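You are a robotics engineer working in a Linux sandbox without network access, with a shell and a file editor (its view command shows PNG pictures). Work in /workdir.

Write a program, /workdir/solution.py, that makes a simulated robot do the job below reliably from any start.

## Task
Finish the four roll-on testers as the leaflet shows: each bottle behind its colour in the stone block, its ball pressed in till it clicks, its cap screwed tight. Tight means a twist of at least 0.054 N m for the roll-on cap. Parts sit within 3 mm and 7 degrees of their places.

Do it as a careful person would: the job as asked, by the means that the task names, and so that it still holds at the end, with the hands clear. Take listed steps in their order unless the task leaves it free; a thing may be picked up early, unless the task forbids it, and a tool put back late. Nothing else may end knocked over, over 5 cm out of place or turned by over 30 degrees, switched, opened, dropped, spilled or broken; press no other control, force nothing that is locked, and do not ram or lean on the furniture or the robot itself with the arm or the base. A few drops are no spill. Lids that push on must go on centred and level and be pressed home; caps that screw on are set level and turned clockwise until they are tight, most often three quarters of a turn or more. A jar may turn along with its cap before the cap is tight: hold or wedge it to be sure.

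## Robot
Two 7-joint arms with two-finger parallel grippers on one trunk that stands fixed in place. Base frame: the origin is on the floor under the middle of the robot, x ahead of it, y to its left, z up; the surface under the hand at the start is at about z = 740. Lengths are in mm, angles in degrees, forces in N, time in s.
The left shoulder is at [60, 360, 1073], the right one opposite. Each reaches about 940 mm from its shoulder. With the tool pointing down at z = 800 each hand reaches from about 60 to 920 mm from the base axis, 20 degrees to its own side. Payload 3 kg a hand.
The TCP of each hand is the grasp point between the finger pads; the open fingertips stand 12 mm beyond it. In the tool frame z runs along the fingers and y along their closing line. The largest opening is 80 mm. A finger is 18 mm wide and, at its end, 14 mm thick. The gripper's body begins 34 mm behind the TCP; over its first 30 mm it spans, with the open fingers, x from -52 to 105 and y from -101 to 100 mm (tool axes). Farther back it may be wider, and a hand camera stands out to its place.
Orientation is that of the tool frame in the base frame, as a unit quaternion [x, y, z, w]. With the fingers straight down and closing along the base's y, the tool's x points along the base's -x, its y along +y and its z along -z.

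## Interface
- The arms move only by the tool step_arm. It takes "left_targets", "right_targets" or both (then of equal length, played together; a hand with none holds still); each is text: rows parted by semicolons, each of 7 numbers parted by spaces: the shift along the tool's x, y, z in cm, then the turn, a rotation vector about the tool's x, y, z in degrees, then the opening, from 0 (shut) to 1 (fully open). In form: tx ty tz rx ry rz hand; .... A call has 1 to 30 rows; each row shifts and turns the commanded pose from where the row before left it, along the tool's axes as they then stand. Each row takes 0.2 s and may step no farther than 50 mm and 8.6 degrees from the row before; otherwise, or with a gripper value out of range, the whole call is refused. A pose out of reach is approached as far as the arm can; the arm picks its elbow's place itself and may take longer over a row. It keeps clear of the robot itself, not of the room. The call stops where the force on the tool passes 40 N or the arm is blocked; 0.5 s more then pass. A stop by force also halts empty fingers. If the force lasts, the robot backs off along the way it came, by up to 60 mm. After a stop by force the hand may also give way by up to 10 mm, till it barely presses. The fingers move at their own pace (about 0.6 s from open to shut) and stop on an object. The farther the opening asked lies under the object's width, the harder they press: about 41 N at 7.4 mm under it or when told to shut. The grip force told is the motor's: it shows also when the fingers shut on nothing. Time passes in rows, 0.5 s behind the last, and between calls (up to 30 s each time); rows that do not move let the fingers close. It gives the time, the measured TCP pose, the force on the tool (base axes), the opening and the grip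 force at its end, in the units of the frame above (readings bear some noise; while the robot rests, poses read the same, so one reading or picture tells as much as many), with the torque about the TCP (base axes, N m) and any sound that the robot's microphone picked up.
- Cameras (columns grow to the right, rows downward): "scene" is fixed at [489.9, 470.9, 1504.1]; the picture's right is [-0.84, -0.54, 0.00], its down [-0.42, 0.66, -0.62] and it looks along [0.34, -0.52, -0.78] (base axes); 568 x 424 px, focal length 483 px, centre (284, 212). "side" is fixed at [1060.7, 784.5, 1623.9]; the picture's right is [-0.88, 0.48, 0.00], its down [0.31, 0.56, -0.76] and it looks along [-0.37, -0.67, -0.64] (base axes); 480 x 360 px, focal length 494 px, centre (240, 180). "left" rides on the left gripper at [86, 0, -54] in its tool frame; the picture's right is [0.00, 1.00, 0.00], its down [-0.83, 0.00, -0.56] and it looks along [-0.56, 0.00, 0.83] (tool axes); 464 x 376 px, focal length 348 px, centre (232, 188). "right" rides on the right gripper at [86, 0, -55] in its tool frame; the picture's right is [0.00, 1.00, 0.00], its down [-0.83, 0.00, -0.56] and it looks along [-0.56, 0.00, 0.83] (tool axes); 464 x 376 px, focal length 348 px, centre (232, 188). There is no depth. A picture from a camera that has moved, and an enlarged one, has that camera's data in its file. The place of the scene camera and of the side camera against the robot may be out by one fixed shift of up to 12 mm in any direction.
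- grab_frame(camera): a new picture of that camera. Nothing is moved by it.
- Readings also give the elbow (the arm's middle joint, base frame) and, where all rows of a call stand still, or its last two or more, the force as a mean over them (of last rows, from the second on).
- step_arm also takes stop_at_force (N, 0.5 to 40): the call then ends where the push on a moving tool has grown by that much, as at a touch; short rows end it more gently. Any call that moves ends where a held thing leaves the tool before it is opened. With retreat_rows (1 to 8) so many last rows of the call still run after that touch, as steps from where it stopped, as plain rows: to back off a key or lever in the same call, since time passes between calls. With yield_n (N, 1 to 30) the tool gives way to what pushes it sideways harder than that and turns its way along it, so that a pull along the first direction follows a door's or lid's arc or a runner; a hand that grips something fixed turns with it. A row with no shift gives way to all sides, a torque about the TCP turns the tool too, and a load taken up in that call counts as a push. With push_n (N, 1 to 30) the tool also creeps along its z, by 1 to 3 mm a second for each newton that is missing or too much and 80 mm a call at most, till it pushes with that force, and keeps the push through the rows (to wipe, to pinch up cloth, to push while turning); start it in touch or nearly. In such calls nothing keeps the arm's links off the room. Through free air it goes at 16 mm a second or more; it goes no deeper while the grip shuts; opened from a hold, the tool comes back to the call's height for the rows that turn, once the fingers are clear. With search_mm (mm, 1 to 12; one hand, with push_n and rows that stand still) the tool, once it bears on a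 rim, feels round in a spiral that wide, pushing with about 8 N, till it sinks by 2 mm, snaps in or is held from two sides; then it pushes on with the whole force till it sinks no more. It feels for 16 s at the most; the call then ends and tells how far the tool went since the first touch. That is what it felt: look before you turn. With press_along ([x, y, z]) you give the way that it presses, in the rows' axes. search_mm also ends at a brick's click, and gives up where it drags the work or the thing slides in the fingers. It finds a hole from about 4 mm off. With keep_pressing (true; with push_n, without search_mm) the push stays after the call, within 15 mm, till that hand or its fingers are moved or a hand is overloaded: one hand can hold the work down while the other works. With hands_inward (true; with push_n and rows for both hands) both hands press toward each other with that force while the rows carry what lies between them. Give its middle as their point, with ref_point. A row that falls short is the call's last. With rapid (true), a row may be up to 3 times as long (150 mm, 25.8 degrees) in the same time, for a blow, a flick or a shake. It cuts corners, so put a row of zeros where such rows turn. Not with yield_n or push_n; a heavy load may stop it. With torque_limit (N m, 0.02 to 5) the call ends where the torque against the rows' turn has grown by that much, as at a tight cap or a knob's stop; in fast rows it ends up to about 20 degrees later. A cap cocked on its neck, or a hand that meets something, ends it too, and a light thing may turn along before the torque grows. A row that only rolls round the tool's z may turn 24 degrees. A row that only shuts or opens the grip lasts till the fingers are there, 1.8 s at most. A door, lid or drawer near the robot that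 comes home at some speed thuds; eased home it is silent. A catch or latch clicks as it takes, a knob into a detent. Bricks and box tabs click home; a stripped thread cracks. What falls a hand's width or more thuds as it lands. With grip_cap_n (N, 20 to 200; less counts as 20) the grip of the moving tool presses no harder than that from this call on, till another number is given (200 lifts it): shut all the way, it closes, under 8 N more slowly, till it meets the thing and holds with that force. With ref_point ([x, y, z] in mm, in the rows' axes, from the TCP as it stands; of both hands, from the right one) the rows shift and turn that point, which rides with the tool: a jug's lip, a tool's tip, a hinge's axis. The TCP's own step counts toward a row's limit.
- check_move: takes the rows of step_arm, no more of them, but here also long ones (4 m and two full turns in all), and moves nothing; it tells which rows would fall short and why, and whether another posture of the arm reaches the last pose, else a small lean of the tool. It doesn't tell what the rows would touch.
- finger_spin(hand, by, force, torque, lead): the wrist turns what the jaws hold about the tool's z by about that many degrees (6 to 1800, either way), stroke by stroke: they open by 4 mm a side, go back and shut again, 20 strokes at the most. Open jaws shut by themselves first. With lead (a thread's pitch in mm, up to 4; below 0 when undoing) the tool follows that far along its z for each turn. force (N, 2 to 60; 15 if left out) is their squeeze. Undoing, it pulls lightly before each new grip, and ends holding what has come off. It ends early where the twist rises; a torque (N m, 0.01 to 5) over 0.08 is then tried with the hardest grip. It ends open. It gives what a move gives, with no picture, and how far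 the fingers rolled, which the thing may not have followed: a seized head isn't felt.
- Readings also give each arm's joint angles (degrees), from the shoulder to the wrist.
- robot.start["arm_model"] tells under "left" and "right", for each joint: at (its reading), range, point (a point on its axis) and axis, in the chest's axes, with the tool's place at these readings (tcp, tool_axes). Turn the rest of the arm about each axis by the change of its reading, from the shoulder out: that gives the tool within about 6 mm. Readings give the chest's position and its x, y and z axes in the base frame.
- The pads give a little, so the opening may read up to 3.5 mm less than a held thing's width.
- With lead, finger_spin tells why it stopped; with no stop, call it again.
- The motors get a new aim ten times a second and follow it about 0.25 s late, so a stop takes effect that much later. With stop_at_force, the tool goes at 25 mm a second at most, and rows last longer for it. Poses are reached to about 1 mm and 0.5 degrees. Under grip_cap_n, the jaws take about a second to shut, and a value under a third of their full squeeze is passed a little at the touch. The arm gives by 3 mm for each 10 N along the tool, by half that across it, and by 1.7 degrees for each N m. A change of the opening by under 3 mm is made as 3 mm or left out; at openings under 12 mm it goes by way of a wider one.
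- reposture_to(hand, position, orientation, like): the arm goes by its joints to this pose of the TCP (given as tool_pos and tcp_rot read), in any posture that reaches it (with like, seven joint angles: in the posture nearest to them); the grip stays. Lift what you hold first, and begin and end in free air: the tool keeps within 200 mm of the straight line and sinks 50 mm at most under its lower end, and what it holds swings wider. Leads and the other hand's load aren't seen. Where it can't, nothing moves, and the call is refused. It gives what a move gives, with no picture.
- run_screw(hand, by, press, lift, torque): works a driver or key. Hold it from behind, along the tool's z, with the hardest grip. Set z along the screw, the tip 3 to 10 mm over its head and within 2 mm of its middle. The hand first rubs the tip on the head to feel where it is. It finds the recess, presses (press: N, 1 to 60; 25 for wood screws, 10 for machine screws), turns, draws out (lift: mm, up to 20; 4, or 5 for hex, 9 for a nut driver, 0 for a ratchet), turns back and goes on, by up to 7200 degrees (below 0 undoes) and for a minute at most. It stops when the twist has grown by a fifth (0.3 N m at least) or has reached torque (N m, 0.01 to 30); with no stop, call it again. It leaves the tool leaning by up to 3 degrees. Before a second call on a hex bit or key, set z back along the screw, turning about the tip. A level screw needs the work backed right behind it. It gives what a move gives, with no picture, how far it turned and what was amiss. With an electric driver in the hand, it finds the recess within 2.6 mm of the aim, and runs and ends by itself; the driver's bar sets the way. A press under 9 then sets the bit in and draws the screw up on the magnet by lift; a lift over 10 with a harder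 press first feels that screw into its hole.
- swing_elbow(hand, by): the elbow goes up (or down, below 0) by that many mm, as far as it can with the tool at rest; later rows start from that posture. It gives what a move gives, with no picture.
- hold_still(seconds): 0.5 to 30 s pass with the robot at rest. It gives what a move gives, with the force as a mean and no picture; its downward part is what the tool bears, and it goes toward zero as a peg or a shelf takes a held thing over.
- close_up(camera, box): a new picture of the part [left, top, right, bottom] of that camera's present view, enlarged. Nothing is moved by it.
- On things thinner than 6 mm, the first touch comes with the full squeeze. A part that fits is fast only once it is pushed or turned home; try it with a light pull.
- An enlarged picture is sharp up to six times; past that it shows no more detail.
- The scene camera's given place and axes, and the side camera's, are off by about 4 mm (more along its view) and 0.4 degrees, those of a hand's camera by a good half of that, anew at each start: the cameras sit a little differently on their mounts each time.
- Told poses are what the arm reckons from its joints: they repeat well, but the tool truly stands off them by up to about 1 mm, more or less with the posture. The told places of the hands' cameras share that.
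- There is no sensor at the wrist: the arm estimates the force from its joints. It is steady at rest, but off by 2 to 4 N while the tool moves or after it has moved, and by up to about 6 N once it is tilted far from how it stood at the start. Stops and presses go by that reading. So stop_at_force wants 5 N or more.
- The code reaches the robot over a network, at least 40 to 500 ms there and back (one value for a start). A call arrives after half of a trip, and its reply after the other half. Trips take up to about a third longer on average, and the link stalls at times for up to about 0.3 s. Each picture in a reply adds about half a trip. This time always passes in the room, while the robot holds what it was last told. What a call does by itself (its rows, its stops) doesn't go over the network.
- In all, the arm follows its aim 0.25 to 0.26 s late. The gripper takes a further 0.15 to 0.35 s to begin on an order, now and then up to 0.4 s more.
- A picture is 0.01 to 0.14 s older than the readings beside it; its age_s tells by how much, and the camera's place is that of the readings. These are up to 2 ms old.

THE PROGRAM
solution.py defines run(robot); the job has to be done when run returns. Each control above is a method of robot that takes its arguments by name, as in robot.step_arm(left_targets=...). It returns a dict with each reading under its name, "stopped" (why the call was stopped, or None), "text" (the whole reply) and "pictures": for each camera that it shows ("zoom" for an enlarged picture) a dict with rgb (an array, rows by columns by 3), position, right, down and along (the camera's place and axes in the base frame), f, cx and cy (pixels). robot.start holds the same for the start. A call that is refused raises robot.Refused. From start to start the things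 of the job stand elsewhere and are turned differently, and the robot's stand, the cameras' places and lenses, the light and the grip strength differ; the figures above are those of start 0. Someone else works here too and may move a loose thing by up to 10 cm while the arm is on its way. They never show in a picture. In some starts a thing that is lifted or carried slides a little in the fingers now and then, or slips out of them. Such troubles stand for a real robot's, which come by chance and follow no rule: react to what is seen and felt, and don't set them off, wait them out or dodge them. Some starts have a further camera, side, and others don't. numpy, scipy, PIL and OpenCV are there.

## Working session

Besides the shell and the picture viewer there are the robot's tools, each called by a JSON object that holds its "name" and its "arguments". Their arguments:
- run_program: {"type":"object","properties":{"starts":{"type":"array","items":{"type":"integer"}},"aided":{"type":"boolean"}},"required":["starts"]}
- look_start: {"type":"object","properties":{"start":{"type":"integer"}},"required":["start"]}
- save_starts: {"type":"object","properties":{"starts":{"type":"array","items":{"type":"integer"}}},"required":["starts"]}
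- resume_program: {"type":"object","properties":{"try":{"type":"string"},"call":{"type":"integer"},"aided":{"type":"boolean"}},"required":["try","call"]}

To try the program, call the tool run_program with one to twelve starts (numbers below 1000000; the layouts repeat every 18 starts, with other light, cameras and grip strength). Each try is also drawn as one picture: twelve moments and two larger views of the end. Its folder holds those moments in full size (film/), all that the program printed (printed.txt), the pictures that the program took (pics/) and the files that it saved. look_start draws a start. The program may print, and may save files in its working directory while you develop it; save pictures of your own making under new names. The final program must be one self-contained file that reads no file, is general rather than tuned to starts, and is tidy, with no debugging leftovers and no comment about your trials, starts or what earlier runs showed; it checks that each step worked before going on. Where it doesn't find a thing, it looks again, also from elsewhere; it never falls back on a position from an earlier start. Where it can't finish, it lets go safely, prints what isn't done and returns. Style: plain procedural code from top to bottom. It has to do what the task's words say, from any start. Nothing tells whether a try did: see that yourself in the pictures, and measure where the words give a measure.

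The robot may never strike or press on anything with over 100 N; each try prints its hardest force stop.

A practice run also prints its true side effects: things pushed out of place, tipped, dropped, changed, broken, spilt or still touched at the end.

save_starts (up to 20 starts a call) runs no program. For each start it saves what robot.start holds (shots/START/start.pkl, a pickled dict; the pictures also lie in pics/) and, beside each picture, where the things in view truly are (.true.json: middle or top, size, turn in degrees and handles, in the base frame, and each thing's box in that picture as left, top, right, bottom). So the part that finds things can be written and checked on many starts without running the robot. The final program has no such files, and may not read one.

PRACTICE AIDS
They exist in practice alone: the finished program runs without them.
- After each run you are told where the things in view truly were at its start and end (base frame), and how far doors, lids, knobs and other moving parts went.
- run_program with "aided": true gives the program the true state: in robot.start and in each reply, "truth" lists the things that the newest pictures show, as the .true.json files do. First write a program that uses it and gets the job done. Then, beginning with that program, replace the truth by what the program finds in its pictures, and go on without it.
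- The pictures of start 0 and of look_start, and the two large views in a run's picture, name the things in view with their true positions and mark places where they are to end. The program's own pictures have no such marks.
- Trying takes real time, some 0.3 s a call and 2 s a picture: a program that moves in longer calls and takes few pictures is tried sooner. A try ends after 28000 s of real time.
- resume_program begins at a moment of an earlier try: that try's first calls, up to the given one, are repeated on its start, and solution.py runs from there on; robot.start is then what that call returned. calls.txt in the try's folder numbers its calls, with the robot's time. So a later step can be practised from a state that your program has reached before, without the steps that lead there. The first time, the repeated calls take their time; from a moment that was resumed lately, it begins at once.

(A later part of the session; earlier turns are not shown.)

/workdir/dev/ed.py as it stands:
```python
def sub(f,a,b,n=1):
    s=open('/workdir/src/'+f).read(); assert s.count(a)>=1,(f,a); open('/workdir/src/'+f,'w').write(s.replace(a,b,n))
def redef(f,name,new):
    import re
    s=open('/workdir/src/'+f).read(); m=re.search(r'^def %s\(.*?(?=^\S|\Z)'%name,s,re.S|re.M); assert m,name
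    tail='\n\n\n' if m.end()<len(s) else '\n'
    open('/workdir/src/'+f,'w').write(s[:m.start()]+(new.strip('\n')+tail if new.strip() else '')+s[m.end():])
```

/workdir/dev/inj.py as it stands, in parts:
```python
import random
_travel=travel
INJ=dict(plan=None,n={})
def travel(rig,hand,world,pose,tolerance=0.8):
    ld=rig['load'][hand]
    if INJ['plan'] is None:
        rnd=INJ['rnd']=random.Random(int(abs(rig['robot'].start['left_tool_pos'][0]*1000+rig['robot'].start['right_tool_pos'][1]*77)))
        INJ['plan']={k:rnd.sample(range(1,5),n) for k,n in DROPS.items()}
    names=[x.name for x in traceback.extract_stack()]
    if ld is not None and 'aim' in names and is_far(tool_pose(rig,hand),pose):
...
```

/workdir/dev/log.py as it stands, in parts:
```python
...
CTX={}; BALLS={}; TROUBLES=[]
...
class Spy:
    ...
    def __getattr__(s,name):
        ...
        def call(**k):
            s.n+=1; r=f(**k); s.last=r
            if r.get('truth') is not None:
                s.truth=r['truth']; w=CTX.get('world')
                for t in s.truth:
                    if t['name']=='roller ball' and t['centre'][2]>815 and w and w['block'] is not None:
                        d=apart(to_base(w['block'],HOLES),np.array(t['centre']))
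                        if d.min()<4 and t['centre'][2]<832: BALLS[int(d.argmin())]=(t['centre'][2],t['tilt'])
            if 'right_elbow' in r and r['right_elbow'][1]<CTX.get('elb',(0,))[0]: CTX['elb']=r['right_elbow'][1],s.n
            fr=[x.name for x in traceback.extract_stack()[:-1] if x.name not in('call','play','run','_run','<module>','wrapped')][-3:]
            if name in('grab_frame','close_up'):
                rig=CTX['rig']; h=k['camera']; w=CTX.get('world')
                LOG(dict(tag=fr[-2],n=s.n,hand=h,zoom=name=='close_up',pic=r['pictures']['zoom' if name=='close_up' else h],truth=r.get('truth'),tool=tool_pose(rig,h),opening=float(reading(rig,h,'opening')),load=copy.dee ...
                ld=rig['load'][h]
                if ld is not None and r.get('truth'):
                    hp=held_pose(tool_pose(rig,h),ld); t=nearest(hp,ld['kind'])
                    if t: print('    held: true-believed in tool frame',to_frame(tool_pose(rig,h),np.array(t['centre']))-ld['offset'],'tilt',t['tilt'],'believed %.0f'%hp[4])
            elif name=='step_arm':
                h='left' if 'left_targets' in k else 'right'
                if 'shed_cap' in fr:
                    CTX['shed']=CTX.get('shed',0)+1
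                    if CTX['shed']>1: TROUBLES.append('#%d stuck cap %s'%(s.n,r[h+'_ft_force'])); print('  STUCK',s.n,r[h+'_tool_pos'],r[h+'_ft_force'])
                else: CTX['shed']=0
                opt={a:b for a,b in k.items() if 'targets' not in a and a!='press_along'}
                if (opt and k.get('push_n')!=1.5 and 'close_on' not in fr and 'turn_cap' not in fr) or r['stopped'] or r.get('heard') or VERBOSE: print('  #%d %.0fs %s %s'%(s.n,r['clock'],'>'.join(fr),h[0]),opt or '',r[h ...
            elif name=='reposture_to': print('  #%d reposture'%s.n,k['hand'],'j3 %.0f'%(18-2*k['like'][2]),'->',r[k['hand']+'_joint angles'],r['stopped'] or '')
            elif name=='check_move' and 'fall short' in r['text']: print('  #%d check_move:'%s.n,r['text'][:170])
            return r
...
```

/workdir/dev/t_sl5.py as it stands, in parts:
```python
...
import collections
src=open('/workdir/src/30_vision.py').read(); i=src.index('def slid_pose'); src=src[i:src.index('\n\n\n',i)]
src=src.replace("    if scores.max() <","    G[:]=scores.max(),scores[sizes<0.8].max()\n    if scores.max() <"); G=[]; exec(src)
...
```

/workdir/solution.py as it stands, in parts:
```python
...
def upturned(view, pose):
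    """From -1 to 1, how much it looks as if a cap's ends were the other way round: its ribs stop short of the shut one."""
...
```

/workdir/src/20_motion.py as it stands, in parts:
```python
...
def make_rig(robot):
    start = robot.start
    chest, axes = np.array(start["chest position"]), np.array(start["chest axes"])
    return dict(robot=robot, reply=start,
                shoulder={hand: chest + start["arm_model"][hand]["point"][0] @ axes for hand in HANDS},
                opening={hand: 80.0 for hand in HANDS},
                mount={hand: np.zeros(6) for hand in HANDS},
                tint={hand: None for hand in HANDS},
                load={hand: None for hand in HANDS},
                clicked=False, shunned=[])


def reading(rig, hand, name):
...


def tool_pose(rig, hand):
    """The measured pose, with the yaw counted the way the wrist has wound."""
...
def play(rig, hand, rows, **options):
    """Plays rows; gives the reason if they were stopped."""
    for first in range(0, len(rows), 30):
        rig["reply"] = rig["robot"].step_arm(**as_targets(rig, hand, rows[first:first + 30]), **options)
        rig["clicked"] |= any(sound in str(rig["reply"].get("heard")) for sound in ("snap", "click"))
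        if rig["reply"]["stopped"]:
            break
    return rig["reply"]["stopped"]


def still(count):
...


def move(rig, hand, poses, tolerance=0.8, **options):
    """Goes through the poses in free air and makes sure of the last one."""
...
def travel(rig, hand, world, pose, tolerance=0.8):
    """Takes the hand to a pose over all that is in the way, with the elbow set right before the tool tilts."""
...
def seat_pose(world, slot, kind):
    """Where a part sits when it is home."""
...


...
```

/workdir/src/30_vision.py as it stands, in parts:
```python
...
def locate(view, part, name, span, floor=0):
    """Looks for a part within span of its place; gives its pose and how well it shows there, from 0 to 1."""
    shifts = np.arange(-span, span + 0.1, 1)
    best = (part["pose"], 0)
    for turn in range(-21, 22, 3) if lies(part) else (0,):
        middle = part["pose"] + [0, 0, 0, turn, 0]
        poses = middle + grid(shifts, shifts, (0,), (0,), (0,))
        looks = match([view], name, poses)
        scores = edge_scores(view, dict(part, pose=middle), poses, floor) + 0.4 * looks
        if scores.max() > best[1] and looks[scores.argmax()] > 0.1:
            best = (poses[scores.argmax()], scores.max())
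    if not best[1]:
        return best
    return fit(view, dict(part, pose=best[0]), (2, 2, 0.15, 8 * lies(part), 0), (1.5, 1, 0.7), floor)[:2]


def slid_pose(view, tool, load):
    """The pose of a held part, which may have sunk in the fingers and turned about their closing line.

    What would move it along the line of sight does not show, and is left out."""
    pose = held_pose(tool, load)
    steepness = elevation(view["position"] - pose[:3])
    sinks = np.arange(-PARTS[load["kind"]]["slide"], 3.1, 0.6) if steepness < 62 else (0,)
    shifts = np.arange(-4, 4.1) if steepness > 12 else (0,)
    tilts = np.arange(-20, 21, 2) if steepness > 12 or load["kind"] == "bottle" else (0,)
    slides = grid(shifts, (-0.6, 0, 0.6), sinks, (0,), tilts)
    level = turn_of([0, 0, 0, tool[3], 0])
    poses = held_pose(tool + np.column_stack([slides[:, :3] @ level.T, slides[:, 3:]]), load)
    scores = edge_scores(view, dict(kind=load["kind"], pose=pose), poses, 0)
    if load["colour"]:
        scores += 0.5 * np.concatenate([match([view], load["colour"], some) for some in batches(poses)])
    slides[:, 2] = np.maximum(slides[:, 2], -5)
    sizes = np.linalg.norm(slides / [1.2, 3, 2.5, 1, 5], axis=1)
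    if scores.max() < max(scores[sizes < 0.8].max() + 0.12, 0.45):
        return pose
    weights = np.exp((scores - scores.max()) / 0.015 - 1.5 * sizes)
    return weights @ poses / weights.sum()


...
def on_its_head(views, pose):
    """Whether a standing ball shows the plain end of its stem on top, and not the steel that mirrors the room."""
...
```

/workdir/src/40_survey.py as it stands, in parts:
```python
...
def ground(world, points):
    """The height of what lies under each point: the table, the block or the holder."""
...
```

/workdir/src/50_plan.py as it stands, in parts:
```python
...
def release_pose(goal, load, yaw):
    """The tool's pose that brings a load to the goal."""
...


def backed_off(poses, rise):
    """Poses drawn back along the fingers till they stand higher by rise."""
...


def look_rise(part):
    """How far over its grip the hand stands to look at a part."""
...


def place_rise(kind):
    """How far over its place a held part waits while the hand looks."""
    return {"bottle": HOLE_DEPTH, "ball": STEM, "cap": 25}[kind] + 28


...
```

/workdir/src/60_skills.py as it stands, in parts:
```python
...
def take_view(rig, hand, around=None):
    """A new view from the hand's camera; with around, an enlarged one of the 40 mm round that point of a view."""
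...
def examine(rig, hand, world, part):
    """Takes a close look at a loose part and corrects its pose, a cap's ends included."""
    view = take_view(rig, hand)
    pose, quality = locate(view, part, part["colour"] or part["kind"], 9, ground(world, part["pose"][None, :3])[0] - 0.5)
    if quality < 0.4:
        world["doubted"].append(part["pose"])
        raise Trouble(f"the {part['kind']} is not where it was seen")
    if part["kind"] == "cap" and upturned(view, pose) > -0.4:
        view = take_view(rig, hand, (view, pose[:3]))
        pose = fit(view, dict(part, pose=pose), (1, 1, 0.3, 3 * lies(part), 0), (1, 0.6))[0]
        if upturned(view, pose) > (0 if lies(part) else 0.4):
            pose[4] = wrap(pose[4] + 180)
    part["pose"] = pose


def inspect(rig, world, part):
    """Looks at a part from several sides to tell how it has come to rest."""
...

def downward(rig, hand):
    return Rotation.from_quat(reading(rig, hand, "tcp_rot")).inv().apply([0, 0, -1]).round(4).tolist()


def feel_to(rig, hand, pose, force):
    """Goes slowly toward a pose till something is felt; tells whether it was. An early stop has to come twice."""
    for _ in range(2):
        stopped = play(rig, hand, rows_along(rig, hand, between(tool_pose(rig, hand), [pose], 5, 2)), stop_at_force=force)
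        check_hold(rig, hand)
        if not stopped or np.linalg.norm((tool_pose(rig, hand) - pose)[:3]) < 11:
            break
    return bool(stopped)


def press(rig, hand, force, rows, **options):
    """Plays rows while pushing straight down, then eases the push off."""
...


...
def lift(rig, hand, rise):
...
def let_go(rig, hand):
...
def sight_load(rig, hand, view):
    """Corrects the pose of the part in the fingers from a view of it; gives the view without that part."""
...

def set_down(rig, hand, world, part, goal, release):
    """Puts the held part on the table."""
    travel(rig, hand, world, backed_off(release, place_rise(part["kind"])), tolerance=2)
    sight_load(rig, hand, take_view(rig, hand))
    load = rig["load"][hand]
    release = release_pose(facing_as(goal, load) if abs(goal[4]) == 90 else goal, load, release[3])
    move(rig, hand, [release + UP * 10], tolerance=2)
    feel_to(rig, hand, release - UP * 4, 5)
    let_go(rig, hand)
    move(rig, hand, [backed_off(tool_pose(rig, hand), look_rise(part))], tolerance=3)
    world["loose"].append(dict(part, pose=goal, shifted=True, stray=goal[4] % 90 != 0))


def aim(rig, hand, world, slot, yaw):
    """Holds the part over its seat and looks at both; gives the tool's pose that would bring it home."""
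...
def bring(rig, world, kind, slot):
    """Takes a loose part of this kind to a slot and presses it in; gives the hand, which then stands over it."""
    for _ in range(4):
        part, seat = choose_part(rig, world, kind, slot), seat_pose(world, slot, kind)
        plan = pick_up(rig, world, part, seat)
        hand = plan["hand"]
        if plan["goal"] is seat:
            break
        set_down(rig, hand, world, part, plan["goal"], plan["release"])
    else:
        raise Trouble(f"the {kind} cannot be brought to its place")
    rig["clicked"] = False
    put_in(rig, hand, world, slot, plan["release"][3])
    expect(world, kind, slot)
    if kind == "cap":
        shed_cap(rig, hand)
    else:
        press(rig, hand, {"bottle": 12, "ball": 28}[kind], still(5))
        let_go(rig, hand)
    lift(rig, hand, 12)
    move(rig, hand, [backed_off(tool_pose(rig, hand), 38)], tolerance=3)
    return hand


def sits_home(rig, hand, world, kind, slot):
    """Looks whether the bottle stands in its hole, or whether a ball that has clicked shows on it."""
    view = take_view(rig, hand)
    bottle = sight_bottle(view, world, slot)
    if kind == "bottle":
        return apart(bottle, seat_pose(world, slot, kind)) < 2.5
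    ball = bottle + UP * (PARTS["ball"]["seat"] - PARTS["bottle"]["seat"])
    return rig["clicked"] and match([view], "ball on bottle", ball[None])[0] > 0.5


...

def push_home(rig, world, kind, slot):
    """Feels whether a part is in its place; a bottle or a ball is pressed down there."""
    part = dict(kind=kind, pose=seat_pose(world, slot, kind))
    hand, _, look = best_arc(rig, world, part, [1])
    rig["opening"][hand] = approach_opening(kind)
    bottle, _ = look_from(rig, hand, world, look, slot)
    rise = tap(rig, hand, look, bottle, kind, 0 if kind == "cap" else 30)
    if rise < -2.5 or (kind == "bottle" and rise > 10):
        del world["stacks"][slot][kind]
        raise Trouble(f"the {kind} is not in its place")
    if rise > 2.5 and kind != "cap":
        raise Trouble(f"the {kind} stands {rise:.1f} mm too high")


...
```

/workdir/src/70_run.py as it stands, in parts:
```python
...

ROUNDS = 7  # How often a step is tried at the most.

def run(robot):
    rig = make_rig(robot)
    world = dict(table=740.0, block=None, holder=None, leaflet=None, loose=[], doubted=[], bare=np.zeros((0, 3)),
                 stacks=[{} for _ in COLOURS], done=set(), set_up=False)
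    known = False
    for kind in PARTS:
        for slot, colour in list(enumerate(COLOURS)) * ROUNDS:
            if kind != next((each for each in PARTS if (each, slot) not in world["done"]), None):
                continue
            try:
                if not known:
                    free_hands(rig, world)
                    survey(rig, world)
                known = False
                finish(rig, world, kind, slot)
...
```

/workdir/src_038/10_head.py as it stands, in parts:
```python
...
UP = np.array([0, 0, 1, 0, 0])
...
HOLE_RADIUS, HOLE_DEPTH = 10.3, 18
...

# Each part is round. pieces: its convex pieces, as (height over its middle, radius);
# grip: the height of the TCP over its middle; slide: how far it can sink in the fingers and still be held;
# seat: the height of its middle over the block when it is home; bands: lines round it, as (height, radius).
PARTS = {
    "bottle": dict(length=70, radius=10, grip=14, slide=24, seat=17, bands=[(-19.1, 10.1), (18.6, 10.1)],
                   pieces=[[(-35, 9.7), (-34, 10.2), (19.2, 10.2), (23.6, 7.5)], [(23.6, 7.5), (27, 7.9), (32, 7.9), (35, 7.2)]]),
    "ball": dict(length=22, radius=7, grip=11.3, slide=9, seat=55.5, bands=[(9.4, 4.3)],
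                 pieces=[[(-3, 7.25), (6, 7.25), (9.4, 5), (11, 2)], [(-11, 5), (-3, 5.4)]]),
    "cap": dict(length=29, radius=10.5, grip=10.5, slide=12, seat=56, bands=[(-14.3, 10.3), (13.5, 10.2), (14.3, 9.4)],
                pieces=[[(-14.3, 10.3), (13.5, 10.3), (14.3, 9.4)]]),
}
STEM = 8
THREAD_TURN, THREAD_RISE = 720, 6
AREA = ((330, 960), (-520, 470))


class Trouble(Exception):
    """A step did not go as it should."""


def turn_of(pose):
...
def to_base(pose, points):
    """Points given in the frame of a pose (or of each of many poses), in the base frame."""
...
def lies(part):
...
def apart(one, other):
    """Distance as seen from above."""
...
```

```bash
cd /workdir; dev/p.sh 040_start7 . 200 | grep -v '^ *block\|reposture' | grep -B12 -m1 'not in the fingers' | sed 's/put_in>//; s/true-believed in tool frame//' | grep -v ' move '; dev/p.sh 040_start10 . 260 | grep -v '^ *block\|reposture' | grep -B5 -m1 'does not show'
cd dev; python3 - <<'E'
from ed import *
sub('30_vision.py','.max() + 0.12, 0.45)','.max() + 0.2, 0.45)')
sub('30_vision.py','for turn in range(-21, 22, 3) if lies(part) else (0,):','for turn in range(-2 * span - 3, 2 * span + 4, 3) if lies(part) else (0,):')
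sub('20_motion.py','clicked=False, shunned=[])','clicks=[], shunned=[])')
sub('20_motion.py','''        rig["clicked"] |= any(sound in str(rig["reply"].get("heard")) for sound in ("snap", "click"))
''','''        if any(sound in str(rig["reply"].get("heard")) for sound in ("snap", "click")):
            rig["clicks"].append(reading(rig, hand, "tool_pos"))
''')
sub('20_motion.py','"""Plays rows; gives the reason if they were stopped."""','"""Plays rows and notes where the hand was when something clicked; gives the reason if they were stopped."""')
sub('60_skills.py','[pose], 5, 2)), stop_at_force=force)','[pose], 3, 2)), stop_at_force=force)')
sub('60_skills.py','''    pose, quality = locate(view, part, part["colour"] or part["kind"], 9, ground(world, part["pose"][None, :3])[0] - 0.5)
''','''    floor = ground(world, part["pose"][None, :3])[0] - 0.5
    pose, quality = locate(view, part, part["colour"] or part["kind"], 3 if part.get("inspected") else 9, floor)
''')
sub('60_skills.py','''    part["pose"] = pose
    if part["kind"] == "ball" and not lies(part):
        pose[4] = 180 * on_its_head(views, pose)
''','''    part.update(pose=pose, inspected=True)
    if part["kind"] == "ball" and not lies(part):
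        part["pose"][4] = 180 if on_its_head(views, pose) else 0
''')
redef('60_skills.py','set_down','''
def set_down(rig, hand, world, part, goal, release):
    """Puts the held part on the table."""
    travel(rig, hand, world, backed_off(release, place_rise(part["kind"])), tolerance=2)
    if goal[4] % 180 == 0:
        sight_load(rig, hand, take_view(rig, hand))
        release = release_pose(goal, rig["load"][hand], release[3])
    move(rig, hand, [release + UP * 20], tolerance=2)
    feel_to(rig, hand, release - UP * 4, 5)
    let_go(rig, hand)
    move(rig, hand, [backed_off(tool_pose(rig, hand), look_rise(part))], tolerance=3)
    world["loose"].append(dict(kind=part["kind"], colour=part["colour"], pose=goal, shifted=True, stray=goal[4] % 90 != 0))
''')
redef('60_skills.py','put_in','''
def has_clicked(rig, world, slot):
    return any(apart(place, seat_pose(world, slot, "ball")) < 25 for place in rig["clicks"])


def lower(rig, hand, release):
    """Lowers the held part over its seat till it bears on something."""
    kind = rig["load"][hand]["kind"]
    over = release + UP * PARTS[kind]["entry"]
    move(rig, hand, [over + UP * 12, over + UP * 5], tolerance=0.6, stop_at_force=12)
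    if not feel_to(rig, hand, release - UP * 7, 6):
        lift(rig, hand, PARTS[kind]["entry"] + 20)
        raise Trouble(f"the {kind} finds nothing to rest on")


def on_rim(rig, hand, release):
    return tool_pose(rig, hand)[2] - release[2] > PARTS[rig["load"][hand]["kind"]]["rim"]


def put_in(rig, hand, world, slot, yaw):
    """Sets the held part into or onto its seat, and presses a bottle or a ball home.

    On a rim, a bottle or a cap feels round for the way in. A ball would tip in the fingers, so it is set down anew."""
    kind = rig["load"][hand]["kind"]
    for search in (3, 5, 7):
        release = aim(rig, hand, world, slot, yaw)
        for shift in PECKS if kind == "ball" else PECKS[:1]:
            lower(rig, hand, np.array([*to_base(release * [1, 1, 1, 1, 0], shift)[0], *release[3:]]))
            if not on_rim(rig, hand, release):
                break
        if on_rim(rig, hand, release) and kind != "ball":
            press(rig, hand, 9, still(2), search_mm=search)
        if not on_rim(rig, hand, release):
            if kind != "cap":
                press(rig, hand, PARTS[kind]["push"], still(5))
            if kind != "ball" or has_clicked(rig, world, slot):
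                return
        lift(rig, hand, PARTS[kind]["entry"] + 20)
    raise Trouble(f"the {kind} does not go into its place")
''')
sub('60_skills.py','''def downward(''','''PECKS = [(0, 0, 0), (2, 0, 0), (-2, 0, 0), (4, 0, 0), (-4, 0, 0), (1, 2, 0), (1, -2, 0), (-2, -2, 0), (-2, 2, 0)]


def downward(''')
sub('60_skills.py','''    rig["clicked"] = False
''','')
sub('60_skills.py','''        press(rig, hand, {"bottle": 12, "ball": 28}[kind], still(5))
        let_go''','''        let_go''')
sub('60_skills.py','''"""Looks whether the bottle stands in its hole, or whether a ball that has clicked shows on it."""''','''"""Looks whether the bottle stands in its hole, or whether its ball shows on it."""''')
sub('60_skills.py','return rig["clicked"] and match','return match')
sub('60_skills.py','''        push_home(rig, world, kind, slot)
    if kind == "cap":
''','''        push_home(rig, world, kind, slot)
    if kind == "ball" and not has_clicked(rig, world, slot):
        raise Trouble("the ball has not clicked")
    if kind == "cap":
''')
sub('50_plan.py','return {"bottle": HOLE_DEPTH, "ball": STEM, "cap": 25}[kind] + 28','return PARTS[kind]["entry"] + 28')
s=open('/workdir/src/10_head.py').read()
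a=s.index('# Each part is round'); b=s.index('AREA =')
s=s[:a]+'''# Each part is round.
#   pieces  its convex pieces, each as rings of (height over its middle, radius); bands: further lines round it
#   grip    the height of the TCP over its middle
#   slide   how far it can sink in the fingers and still be held
#   seat    the height of its middle over the block when it is home
#   entry   how far over that it first meets its seat
#   rim     how far over that it stays at the least when it has not found the way in
#   push    the force that presses it home
STEM = 8
THREAD_TURN, THREAD_RISE = 720, 6
PARTS = {
    "bottle": dict(length=70, radius=10, grip=14, slide=24, seat=17, entry=HOLE_DEPTH, rim=11, push=12,
                   pieces=[[(-35, 9.7), (-34, 10.2), (19.2, 10.2), (23.6, 7.5)],
                           [(23.6, 7.5), (27, 7.9), (32, 7.9), (35, 7.2)]], bands=[(-19.1, 10.1), (18.6, 10.1)]),
    "ball": dict(length=22, radius=7, grip=11.3, slide=9, seat=55.5, entry=STEM, rim=5, push=28,
                 pieces=[[(-3, 7.25), (6, 7.25), (9.4, 5), (11, 2)], [(-11, 5), (-3, 5.4)]], bands=[(9.4, 4.3)]),
    "cap": dict(length=29, radius=10.5, grip=10.5, slide=12, seat=56, entry=25, rim=THREAD_RISE + 3,
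                pieces=[[(-14.3, 10.3), (13.5, 10.3), (14.3, 9.4)]], bands=[(-14.3, 10.3), (13.5, 10.2), (14.3, 9.4)]),
}
'''+s[b:]
open('/workdir/src/10_head.py','w').write(s)
sub('70_run.py','ROUNDS = 7  # How often a step is tried at the most.','ROUNDS = 4  # How often the steps of one kind are gone through before those of the next. What is left gets a second turn.')
sub('70_run.py','    for kind in PARTS:\n        for slot','    for kind in 2 * list(PARTS):\n        for slot')
E
grep -n 'clicked"' ../src/*.py
```

```text
 RECOGNISE ball 3 from [ 593.4 -138.8 747.3 260.4 -90. ] -> [ 592.1 -138.8 747.3 270. -90. ] score 1.18 err [0.1 1.2 0.3] tilt 90
 #373 check_move: right hand would fall short: row 14, 15, 16, 17 (row 14: the arm would meet the other arm; short by 0.0 mm and 6.0 degrees; another posture of the arm reaches the last po
#374 plan ball right cost 42 [ 592.1 -146.1 757.5 90. 25. ] [527.5 101.6 831. 165. -65. ] [25] 
 locate ball [ 592.5 -136.9 747.3 269.2 -90. ] moved [ 0.4 1.9 0. -0.8] q 0.72 err [0.5 3.1 0.3] tilt 90
 held:  [-2.2 0.7 0.5] tilt 0 believed -0
 SLID [-1.1 -0. -0. ] 0.7103948538091732 err [ 0.9 0.5 -2.2] tilt 0
 locate purple in block [536.5 99.4 785.5 0. -0. ] moved [-0.7 -0.1 -0. 0. ] q 0.49 err [-0.5 1.4 0.5] tilt 0
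 release [525.5 102.3 830.9 165. -65.7]
 #395 587s feel_to r sf6 [525.2, 102.7, 833.0] F [-1.6, 0.9, 2.7] g 0.0 touch
purple tester, ball: the ball is not in the fingers
 cap-bottle yaw 54 bottle yaw -131.0 cap z 754.0
 #408 611s push_home>tap>feel_to r sf5 [605.1, 134.2, 847.7] F [0.1, -0.5, 1.6] g 0.0 touch
 #409 613s push_home>tap>press r p30 [608.0, 136.8, 845.8] F [-1.3, -1.9, 29.9] g 0.0 snap
 tap ball rise 0.3 tilt 0.0 true z [604.0, 134.0, 823.0]
 RECOGNISE ball 3 from [643.1 -25.1 746.5 349.3 -90. ] -> [658.1 -40.1 746.5 295. -90. ] score 0.09 err [ 41.1 -88.1 -0.5] tilt 90
green tester, ball: the ball does not show from close by
../src/60_skills.py:449:        raise Trouble("the ball has not clicked")
```

```bash
cd /workdir/dev; python3 - <<'E'
from ed import *
sub('60_skills.py','''    if part["kind"] == "cap" and upturned(view, pose) > -0.4:''','''    if part.get("inspected"):
        pose = (pose + part["pose"]) / 2
    if part["kind"] == "cap" and upturned(view, pose) > -0.4:''')
s=open('log.py').read()
s=s.replace("k.get('push_n')!=1.5 and","k.get('push_n')!=1.5 and k.get('stop_at_force')!=12 and").replace("if d.min()<4 and t['centre'][2]<832:","if d.min()<4 and t['centre'][2]<832 and CTX['rig']['load']['left'] is None and CTX['rig']['load']['right'] is None:")
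open('log.py','w').write(s)
E
cd ..; python3 dev/build.py dev/tw.py dev/log.py dev/inj.py; python3 -c "import ast;ast.parse(open('solution.py').read())"
```

```text
(no output)
```

{"name": "run_program", "arguments": {"starts": [11,13,14,15,16,17], "aided": true}}

```text
start 11: the program ran to its end; ended at 1498 s after 850 calls; force stops 0; side effects: none; picture: runs/041_start11/film.png
truly, at the start (base frame, mm): stone tester block middle [566.0, 32.0, 754.0], turned 160.0 degrees; lavender roll-on bottle middle [543.0, 161.0, 775.0], turned 10.0 degrees; mint roll-on bottle middle [633.0, 232.0, 775.0], turned -70.0 degrees; calendula roll-on bottle middle [712.0, 214.0, 775.0], turned -65.0 degrees; rose roll-on bottle middle [588.0, 227.0, 775.0], turned -84.0 degrees; roller ball middle [680.0, -162.0, 765.0], turned -78.0 degrees; roll-on cap middle [515.0, -84.0, 754.0], turned -63.0 degrees; roller ball middle [689.0, -206.0, 765.0], turned -78.0 degrees; roll-on cap middle [615.0, -210.0, 754.0], turned -103.0 degrees; roller ball middle [698.0, -250.0, 765.0], turned -78.0 degrees; roll-on cap middle [579.0, -84.0, 754.0], turned -120.0 degrees; roller ball middle [707.0, -294.0, 765.0], turned -78.0 degrees; roll-on cap middle [575.0, -149.0, 754.0], turned -83.0 degrees; roller ball holder middle [694.0, -228.0, 751.0], turned -78.0 degrees; nettle dropper bottle middle [596.0, 561.0, 791.0], turned -112.0 degrees; sage spray bottle middle [530.0, 561.0, 786.0], turned -90.0 degrees
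truly, at the end (base frame, mm): stone tester block middle [567.0, 32.0, 754.0], turned 160.0 degrees; lavender roll-on bottle middle [627.0, -2.0, 785.0], turned -160.0 degrees; mint roll-on bottle middle [584.0, 15.0, 785.0], turned 66.0 degrees; calendula roll-on bottle middle [542.0, 31.0, 785.0], turned -135.0 degrees; rose roll-on bottle middle [498.0, 46.0, 785.0], turned 144.0 degrees; roll-on cap middle [584.0, 15.0, 824.0], turned -16.0 degrees; roll-on cap middle [498.0, 46.0, 824.0], turned 112.0 degrees; roll-on cap middle [627.0, -2.0, 824.0], turned 72.0 degrees; roll-on cap middle [542.0, 31.0, 824.0], turned 74.0 degrees; sage spray bottle middle [530.0, 561.0, 786.0], turned -90.0 degrees; nettle dropper bottle middle [596.0, 561.0, 791.0], turned -112.0 degrees; roller ball holder middle [694.0, -228.0, 751.0], turned -78.0 degrees; ginger pill bottle middle [662.0, 561.0, 775.0], turned -79.0 degrees
                                                                                                                                                                                                                                                                                                                                                                                                                                                                                                                                                                                                                                                                                                                                                                                                                                                                                                                                                                                                                                                                                                                                                                                                                                                                                                                                                                                                                                                                                                                       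                                                                                                                                                                                                                                                                                                                                                                                                                                                                                                                                                            
#121 INJECT drop bottle at [593.1  86.6 869.9 -30.   -0. ]
#123 orange tester, bottle: injected
#216 INJECT drop ball at [655.2 -86.8 859.9 -45.1   0. ]
#218 purple tester, ball: injected
#254 INJECT drop ball at [600.6 -18.5 867.6  -6.8  -0.1]
#256 green tester, ball: injected
#621 INJECT drop cap at [549.8 -37.9 880.9  15.    7.9]
#623 orange tester, cap: injected
#850 All four testers are finished.
balls [(823.0, 0), (823.0, 0), (823.0, 0), (823.0, 0)]
elbow (-442.0, 438) rss 184 cpu 164

start 13: the program ran to its end; ended at 2009 s after 1019 calls; force stops 0; side effects: none; picture: runs/041_start13/film.png
truly, at the start (base frame, mm): stone tester block middle [579.0, 17.0, 754.0], turned 40.0 degrees; lavender roll-on bottle middle [585.0, 253.0, 775.0], turned -155.0 degrees; mint roll-on bottle middle [609.0, 154.0, 775.0], turned -121.0 degrees; calendula roll-on bottle middle [635.0, 209.0, 775.0], turned -58.0 degrees; rose roll-on bottle middle [581.0, 309.0, 775.0], turned -14.0 degrees; roller ball middle [733.0, -60.0, 765.0], turned -89.0 degrees; roll-on cap middle [709.0, 0.0, 750.0], turned 37.0 degrees; roller ball middle [734.0, -105.0, 765.0], turned -89.0 degrees; roll-on cap middle [639.0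, -204.0, 754.0], turned -57.0 degrees; roller ball middle [735.0, -150.0, 765.0], turned -89.0 degrees; roll-on cap middle [442.0, -30.0, 754.0], turned -129.0 degrees; roller ball middle [736.0, -195.0, 765.0], turned -89.0 degrees; roll-on cap middle [540.0, -197.0, 754.0], turned -115.0 degrees; roller ball holder middle [735.0, -128.0, 751.0], turned -89.0 degrees; roll-on tester leaflet middle [916.0, 58.0, 873.0], turned -101.0 degrees
truly, at the end (base frame, mm): stone tester block middle [579.0, 18.0, 754.0], turned 40.0 degrees; lavender roll-on bottle middle [519.0, -19.0, 785.0], turned 106.0 degrees; mint roll-on bottle middle [554.0, 11.0, 785.0], turned 111.0 degrees; calendula roll-on bottle middle [589.0, 40.0, 785.0], turned -113.0 degrees; rose roll-on bottle middle [625.0, 70.0, 785.0], turned 104.0 degrees; roller ball middle [519.0, -19.0, 823.0], turned -129.0 degrees; roll-on cap middle [625.0, 70.0, 824.0], turned 154.0 degrees; roller ball middle [625.0, 70.0, 823.0], turned -13.0 degrees; roll-on cap middle [589.0, 40.0, 824.0], turned 69.0 degrees; roller ball middle [589.0, 40.0, 823.0], turned 51.0 degrees; roll-on cap middle [519.0, -19.0, 824.0], turned 116.0 degrees; roller ball middle [554.0, 11.0, 823.0], turned 150.0 degrees; roll-on cap middle [554.0, 11.0, 824.0], turned 136.0 degrees; sage spray bottle middle [530.0, 561.0, 786.0], turned -90.0 degrees; nettle dropper bottle middle [596.0, 561.0, 791.0], turned -112.0 degrees; cayenne pill bottle middle [530.0, 627.0, 775.0], turned -101.0 degrees
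                                                                                                                                                                                                                                                                                                                                                                                                                                                                                                                                                                                                                                                                                                                                                                                                                                                                                                                                                                                                                                                                                                                                                                                                                                                                                                                                                                                                                                                                                                                                                                                                                                                                                                                                                                                                                                                                                                                                                                                                                                                                                     
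#125 INJECT drop bottle at [621.3 154.  870.3  -5.6   0. ]
#127 orange tester, bottle: injected
#321 INJECT drop ball at [695.4 -81.  854.6  26.8  -0.1]
#323 green tester, ball: injected
#372 INJECT drop ball at [667.4 -33.4 862.9  15.    0. ]
#374 pink tester, ball: injected
#615 INJECT drop cap at [547.1 -67.7 881.6  59.1   7.9]
#617 green tester, cap: injected
#1019 All four testers are finished.
balls [(823.0, 0), (823.0, 0), (823.0, 0), (823.0, 0)]
elbow (-428.1, 345) rss 197 cpu 174

start 14: the program ran to its end; ended at 1539 s after 919 calls; force stops 0; side effects: none; picture: runs/041_start14/film.png
truly, at the start (base frame, mm): stone tester block middle [739.0, 43.0, 754.0], turned 168.0 degrees; lavender roll-on bottle middle [539.0, 129.0, 775.0], turned 157.0 degrees; mint roll-on bottle middle [733.0, 148.0, 775.0], turned -115.0 degrees; calendula roll-on bottle middle [737.0, 190.0, 775.0], turned -68.0 degrees; rose roll-on bottle middle [709.0, 246.0, 775.0], turned -77.0 degrees; roller ball middle [810.0, -201.0, 765.0], turned -101.0 degrees; roll-on cap middle [722.0, -73.0, 750.0], turned -36.0 degrees; roller ball middle [802.0, -246.0, 765.0], turned -101.0 degrees; roll-on cap middle [795.0, -128.0, 754.0], turned -68.0 degrees; roller ball middle [793.0, -290.0, 765.0], turned -101.0 degrees; roll-on cap middle [597.0, -61.0, 754.0], turned -78.0 degrees; roller ball middle [784.0, -334.0, 765.0], turned -101.0 degrees; roll-on cap middle [602.0, -115.0, 754.0], turned -113.0 degrees; roller ball holder middle [797.0, -268.0, 751.0], turned -101.0 degrees; nettle dropper bottle middle [696.0, 511.0, 791.0], turned -112.0 degrees; ginger pill bottle middle [762.0, 511.0, 775.0], turned -79.0 degrees
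truly, at the end (base frame, mm): stone tester block middle [739.0, 43.0, 754.0], turned 168.0 degrees; lavender roll-on bottle middle [804.0, 19.0, 785.0], turned 30.0 degrees; mint roll-on bottle middle [759.0, 29.0, 785.0], turned 33.0 degrees; calendula roll-on bottle middle [714.0, 38.0, 785.0], turned -87.0 degrees; rose roll-on bottle middle [669.0, 47.0, 785.0], turned 31.0 degrees; roller ball middle [714.0, 38.0, 823.0], turned 22.0 degrees; roll-on cap middle [669.0, 47.0, 824.0], turned -47.0 degrees; roller ball middle [759.0, 29.0, 823.0], turned 106.0 degrees; roll-on cap middle [804.0, 19.0, 824.0], turned -177.0 degrees; roller ball middle [804.0, 19.0, 823.0], turned -165.0 degrees; roll-on cap middle [759.0, 29.0, 824.0], turned 114.0 degrees; roller ball middle [669.0, 47.0, 823.0], turned 8.0 degrees; roll-on cap middle [714.0, 38.0, 824.0], turned 115.0 degrees
                                                                                                                                                                                                                                                                                                                                                                                                                                                                                                                                                                                                                                                                                                                                                                                                                                                                                                                                                                                                                                                                                                                                                                                                                                                                                                                                                                                                                                                                                                                                                              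                                                                                                                                                                                                                                                                                                                                                                                                                                                                                                                    
#114 INJECT drop bottle at [725.  106.1 870.4 -21.7   0.1]
#116 orange tester, bottle: injected
#210 INJECT drop ball at [799.9 -52.4 866.5  34.6  16.1]
#212 purple tester, ball: injected
#266 INJECT drop ball at [734.  -45.6 866.1  22.7  -0. ]
#268 orange tester, ball: injected
#444 INJECT drop cap at [793.4 -73.2 865.2  39.   16. ]
#446 purple tester, cap: injected
#919 All four testers are finished.
balls [(823.0, 0), (823.0, 0), (823.0, 0), (823.0, 0)]
elbow (-434.9, 472) rss 181 cpu 149

start 15: the program ran to its end; ended at 1947 s after 929 calls; force stops 0; side effects: none; picture: runs/041_start15/film.png
truly, at the start (base frame, mm): stone tester block middle [635.0, 52.0, 754.0], turned -17.0 degrees; lavender roll-on bottle middle [575.0, 294.0, 775.0], turned -137.0 degrees; mint roll-on bottle middle [560.0, 249.0, 775.0], turned -175.0 degrees; calendula roll-on bottle middle [467.0, 79.0, 775.0], turned -70.0 degrees; rose roll-on bottle middle [786.0, 308.0, 775.0], turned 41.0 degrees; roller ball middle [701.0, -87.0, 765.0], turned -78.0 degrees; roll-on cap middle [517.0, -85.0, 750.0], turned -18.0 degrees; roller ball middle [710.0, -131.0, 765.0], turned -78.0 degrees; roll-on cap middle [498.0, -153.0, 750.0], turned 160.0 degrees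; roller ball middle [719.0, -175.0, 765.0], turned -78.0 degrees; roll-on cap middle [571.0, -124.0, 750.0], turned -88.0 degrees; roller ball middle [728.0, -219.0, 765.0], turned -78.0 degrees; roll-on cap middle [618.0, -208.0, 754.0], turned -72.0 degrees; roller ball holder middle [715.0, -153.0, 751.0], turned -78.0 degrees; sage spray bottle middle [530.0, 561.0, 786.0], turned -90.0 degrees
truly, at the end (base frame, mm): stone tester block middle [635.0, 52.0, 754.0], turned -16.0 degrees; lavender roll-on bottle middle [571.0, 81.0, 785.0], turned 133.0 degrees; mint roll-on bottle middle [616.0, 68.0, 785.0], turned 57.0 degrees; calendula roll-on bottle middle [660.0, 55.0, 785.0], turned 151.0 degrees; rose roll-on bottle middle [704.0, 43.0, 785.0], turned -115.0 degrees; roll-on cap middle [616.0, 68.0, 824.0], turned -124.0 degrees; roll-on cap middle [704.0, 43.0, 824.0], turned -50.0 degrees; roller ball middle [660.0, 55.0, 823.0], turned 95.0 degrees; roll-on cap middle [660.0, 55.0, 824.0], turned -157.0 degrees; roll-on cap middle [571.0, 81.0, 824.0], turned 159.0 degrees; sage spray bottle middle [530.0, 561.0, 786.0], turned -90.0 degrees; nettle dropper bottle middle [596.0, 561.0, 791.0], turned -112.0 degrees; cayenne pill bottle middle [530.0, 627.0, 775.0], turned -101.0 degrees; ginger pill bottle middle [662.0, 561.0, 775.0], turned -79.0 degrees; hawthorn spray bottle middle [596.0, 627.0, 786.0], turned -68.0 degrees
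                                                                                                                                                                                                                                                                                                                                                                                                                                                                                                                                                                                                                                                                                                                                                                                                                                                                                                                                                                                                                                                                                                                                                                                                                                                                                                                                                                                                                                                                                                                                                                                                                                                                                                                                                                                                                                                                                                                                                                                                                            
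#77 INJECT drop bottle at [571.8 117.3 910.2 -67.7   0. ]
#79 purple tester, bottle: injected
#228 INJECT drop ball at [686.9 -80.4 855.6  59.5  -0. ]
#230 green tester, ball: injected
#260 INJECT drop ball at [693.7 -75.9 859.2  49.2   0. ]
#262 orange tester, ball: injected
#601 orange tester, cap: the cap is not where it was seen
#750 INJECT drop cap at [586.9 -57.6 910.2 -26.4   0. ]
#752 orange tester, cap: injected
#929 All four testers are finished.
balls [(823.0, 0), (823.0, 0), (823.0, 0), (823.0, 0)]
elbow (-423.9, 25) rss 184 cpu 176

start 16: the program ran to its end; ended at 1493 s after 881 calls; force stops 0; side effects: none; picture: runs/041_start16/film.png
truly, at the start (base frame, mm): stone tester block middle [636.0, 21.0, 754.0], turned -123.0 degrees; lavender roll-on bottle middle [731.0, 177.0, 775.0], turned 44.0 degrees; mint roll-on bottle middle [739.0, 228.0, 775.0], turned -79.0 degrees; calendula roll-on bottle middle [533.0, 173.0, 775.0], turned 138.0 degrees; rose roll-on bottle middle [671.0, 235.0, 775.0], turned -63.0 degrees; roller ball middle [692.0, -137.0, 765.0], turned -78.0 degrees; roll-on cap middle [523.0, -95.0, 754.0], turned -75.0 degrees; roller ball middle [702.0, -181.0, 765.0], turned -78.0 degrees; roll-on cap middle [613.0, -213.0, 750.0], turned -142.0 degrees; roller ball middle [711.0, -225.0, 765.0], turned -78.0 degrees; roll-on cap middle [583.0, -123.0, 750.0], turned -101.0 degrees; roller ball middle [720.0, -269.0, 765.0], turned -78.0 degrees; roll-on cap middle [515.0, -226.0, 754.0], turned -71.0 degrees; roller ball holder middle [706.0, -203.0, 751.0], turned -78.0 degrees; roll-on tester leaflet middle [872.0, -59.0, 873.0], turned -87.0 degrees
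truly, at the end (base frame, mm): stone tester block middle [636.0, 21.0, 754.0], turned -123.0 degrees; lavender roll-on bottle middle [681.0, 74.0, 785.0], turned -72.0 degrees; mint roll-on bottle middle [656.0, 35.0, 785.0], turned -154.0 degrees; calendula roll-on bottle middle [631.0, -3.0, 785.0], turned 48.0 degrees; rose roll-on bottle middle [607.0, -43.0, 785.0], turned 143.0 degrees; roller ball middle [681.0, 74.0, 823.0], turned -52.0 degrees; roll-on cap middle [681.0, 74.0, 824.0], turned 155.0 degrees; roller ball middle [656.0, 35.0, 823.0], turned -124.0 degrees; roll-on cap middle [607.0, -43.0, 824.0], turned 44.0 degrees; roller ball middle [631.0, -3.0, 823.0], turned -139.0 degrees; roll-on cap middle [631.0, -3.0, 824.0], turned 77.0 degrees; roller ball middle [607.0, -43.0, 823.0], turned 113.0 degrees; roll-on cap middle [656.0, 35.0, 824.0], turned 168.0 degrees; roller ball holder middle [706.0, -203.0, 751.0], turned -78.0 degrees
                                                                                                                                                                                                                                                                                                                                                                                                                                                                                                                                                                                                                                                                                                                                                                                                                                                                                                                                                                                                                                                                                                                                                                                                                                                                                                                                                                                                                                                                              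                                                                                                                                                                                                                                                                                                                                                                                                                                                                                                                                                                                           
#141 INJECT drop bottle at [632.8  69.7 910.3  26.8  -0.1]
#143 pink tester, bottle: injected
#218 INJECT drop ball at [ 691.5 -102.2  853.7  127.7    0.1]
#220 purple tester, ball: injected
#296 INJECT drop ball at [ 659.1 -145.5  861.8   23.3    0. ]
#298 pink tester, ball: injected
#740 INJECT drop cap at [ 563.1 -198.7  860.4   32.2    0. ]
#742 pink tester, cap: injected
#881 All four testers are finished.
balls [(823.0, 0), (823.0, 0), (823.0, 0), (823.0, 0)]
elbow (-432.9, 246) rss 184 cpu 150

start 17: the program ran to its end; ended at 1715 s after 1048 calls; force stops 0; side effects: none; picture: runs/041_start17/film.png
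truly, at the start (base frame, mm): stone tester block middle [606.0, -25.0, 754.0], turned -100.0 degrees; lavender roll-on bottle middle [548.0, 286.0, 775.0], turned 26.0 degrees; mint roll-on bottle middle [543.0, 147.0, 775.0], turned 23.0 degrees; calendula roll-on bottle middle [657.0, 142.0, 775.0], turned -67.0 degrees; rose roll-on bottle middle [700.0, 244.0, 775.0], turned -50.0 degrees; roller ball middle [707.0, -209.0, 765.0], turned -83.0 degrees; roll-on cap middle [474.0, -69.0, 750.0], turned 98.0 degrees; roller ball middle [712.0, -254.0, 765.0], turned -83.0 degrees; roll-on cap middle [505.0, -210.0, 750.0], turned -53.0 degrees; roller ball middle [717.0, -299.0, 765.0], turned -83.0 degrees; roll-on cap middle [457.0, -131.0, 754.0], turned -119.0 degrees; roller ball middle [722.0, -343.0, 765.0], turned -83.0 degrees; roll-on cap middle [592.0, -307.0, 754.0], turned -53.0 degrees; roller ball holder middle [714.0, -276.0, 751.0], turned -83.0 degrees; roll-on tester leaflet middle [892.0, 116.0, 873.0], turned -70.0 degrees; nettle dropper bottle middle [596.0, 511.0, 791.0], turned -112.0 degrees
truly, at the end (base frame, mm): stone tester block middle [606.0, -25.0, 754.0], turned -100.0 degrees; lavender roll-on bottle middle [628.0, 41.0, 785.0], turned -119.0 degrees; mint roll-on bottle middle [620.0, -5.0, 785.0], turned -135.0 degrees; calendula roll-on bottle middle [611.0, -50.0, 785.0], turned -35.0 degrees; rose roll-on bottle middle [603.0, -95.0, 785.0], turned 17.0 degrees; roller ball middle [628.0, 41.0, 823.0], turned 146.0 degrees; roll-on cap middle [603.0, -95.0, 824.0], turned 120.0 degrees; roller ball middle [620.0, -5.0, 823.0], turned 153.0 degrees; roll-on cap middle [611.0, -50.0, 824.0], turned 45.0 degrees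; roller ball middle [611.0, -50.0, 823.0], turned 142.0 degrees; roll-on cap middle [628.0, 41.0, 824.0], turned -112.0 degrees; roll-on cap middle [620.0, -5.0, 824.0], turned -150.0 degrees; sage spray bottle middle [530.0, 511.0, 786.0], turned -90.0 degrees; nettle dropper bottle middle [596.0, 511.0, 791.0], turned -112.0 degrees; cayenne pill bottle middle [530.0, 577.0, 775.0], turned -101.0 degrees; hawthorn spray bottle middle [596.0, 577.0, 786.0], turned -68.0 degrees
                                                                                                                                                                                                                                                                                                                                                                                                                                                                                                                                                                                                                                                                                                                                                                                                                                                                                                                                                                                                                                                                                                                                                                                                                                                                                                                                                                                                                                                                                                                                                                                                                                                                                                         
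#83 INJECT drop bottle at [592.8 148.1 870.3 -45.1  -0. ]
#85 purple tester, bottle: injected
#231 INJECT drop ball at [ 665.6 -129.1  860.7   60.     0.2]
#233 green tester, ball: injected
#264 INJECT drop ball at [ 669.9 -187.7  859.6   60.1    0.2]
#266 orange tester, ball: injected
#451 INJECT drop cap at [ 469.9 -116.1  853.4   44.8    7.9]
#453 purple tester, cap: injected
#713 pink tester, cap: the right arm was stopped: stopped in row 11 (right hand): the arm was blocked (forearm on s
#715 purple tester, cap: the right arm was stopped: stopped in row 2 (right hand): the arm was blocked; the command
#759 pink tester, cap: the right arm was stopped: stopped in row 11 (right hand): the arm was blocked (forearm on s
#1048 All four testers are finished.
balls [(823.0, 0), (823.0, 0), (823.0, 0), (823.0, 0)]
elbow (-535.0, 713) rss 184 cpu 200
```

```bash
cd /workdir; ls; ls dev; wc -l src/*.py; cat dev/p.sh; dev/p.sh 041_start17 '#68' 220 | head -120
```

```text
dev
pics
runs
shots
solution.py
src
src_020
src_038
start0
view
base.py
build.py
cal0.py
d1.py
d2.py
e1.py
e2.py
e3.py
e4.py
e5.py
e6.py
ed.py
inj.py
lib.py
log.py
mont.py
p.sh
show.py
stat.py
summ.py
t.py
t_b.py
t_bv.py
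t_c.py
t_cls.py
t_dr.py
t_exam.py
t_hs.py
t_hs2.py
t_load.py
t_load2.py
t_loc.py
t_mc.py
t_mc2.py
t_mc3.py
t_mem.py
t_plan.py
t_plan2.py
t_prof.py
t_r12.py
t_rib.py
t_room.py
t_sc.py
t_sl.py
t_sl2.py
t_sl3.py
t_sl4.py
t_sl5.py
t_sur.py
t_v.py
t_v1.py
tw.py
u.py
x1.py
x2.py
x3.py
x4.py
x5.py
x6.py
x7.py
x8.py
   99 src/10_head.py
  313 src/20_motion.py
  421 src/30_vision.py
  126 src/40_survey.py
  270 src/50_plan.py
  490 src/60_skills.py
   35 src/70_run.py
 1754 total
#!/bin/bash
# p.sh RUN [from-regex]
grep -v '^\.*$' /workdir/runs/$1/printed.txt | grep -v 'close_on>feel_to.*g [0-9.]* *$' | sed -e "s/the force on the tool changed.*/touch/; s/stopped in row [0-9]* ([a-z]* hand): //; s/; the commanded.*//; s/{'stop_at_force': \([0-9]*\)}/sf\1/; s/{'push_n': \([0-9]*\)}/p\1/; s/finish>//; s/bring>//; s/  */ /g" | awk -v r="${2:-.}" '$0~r{f=1} f' | cut -c1-${3:-170}
```

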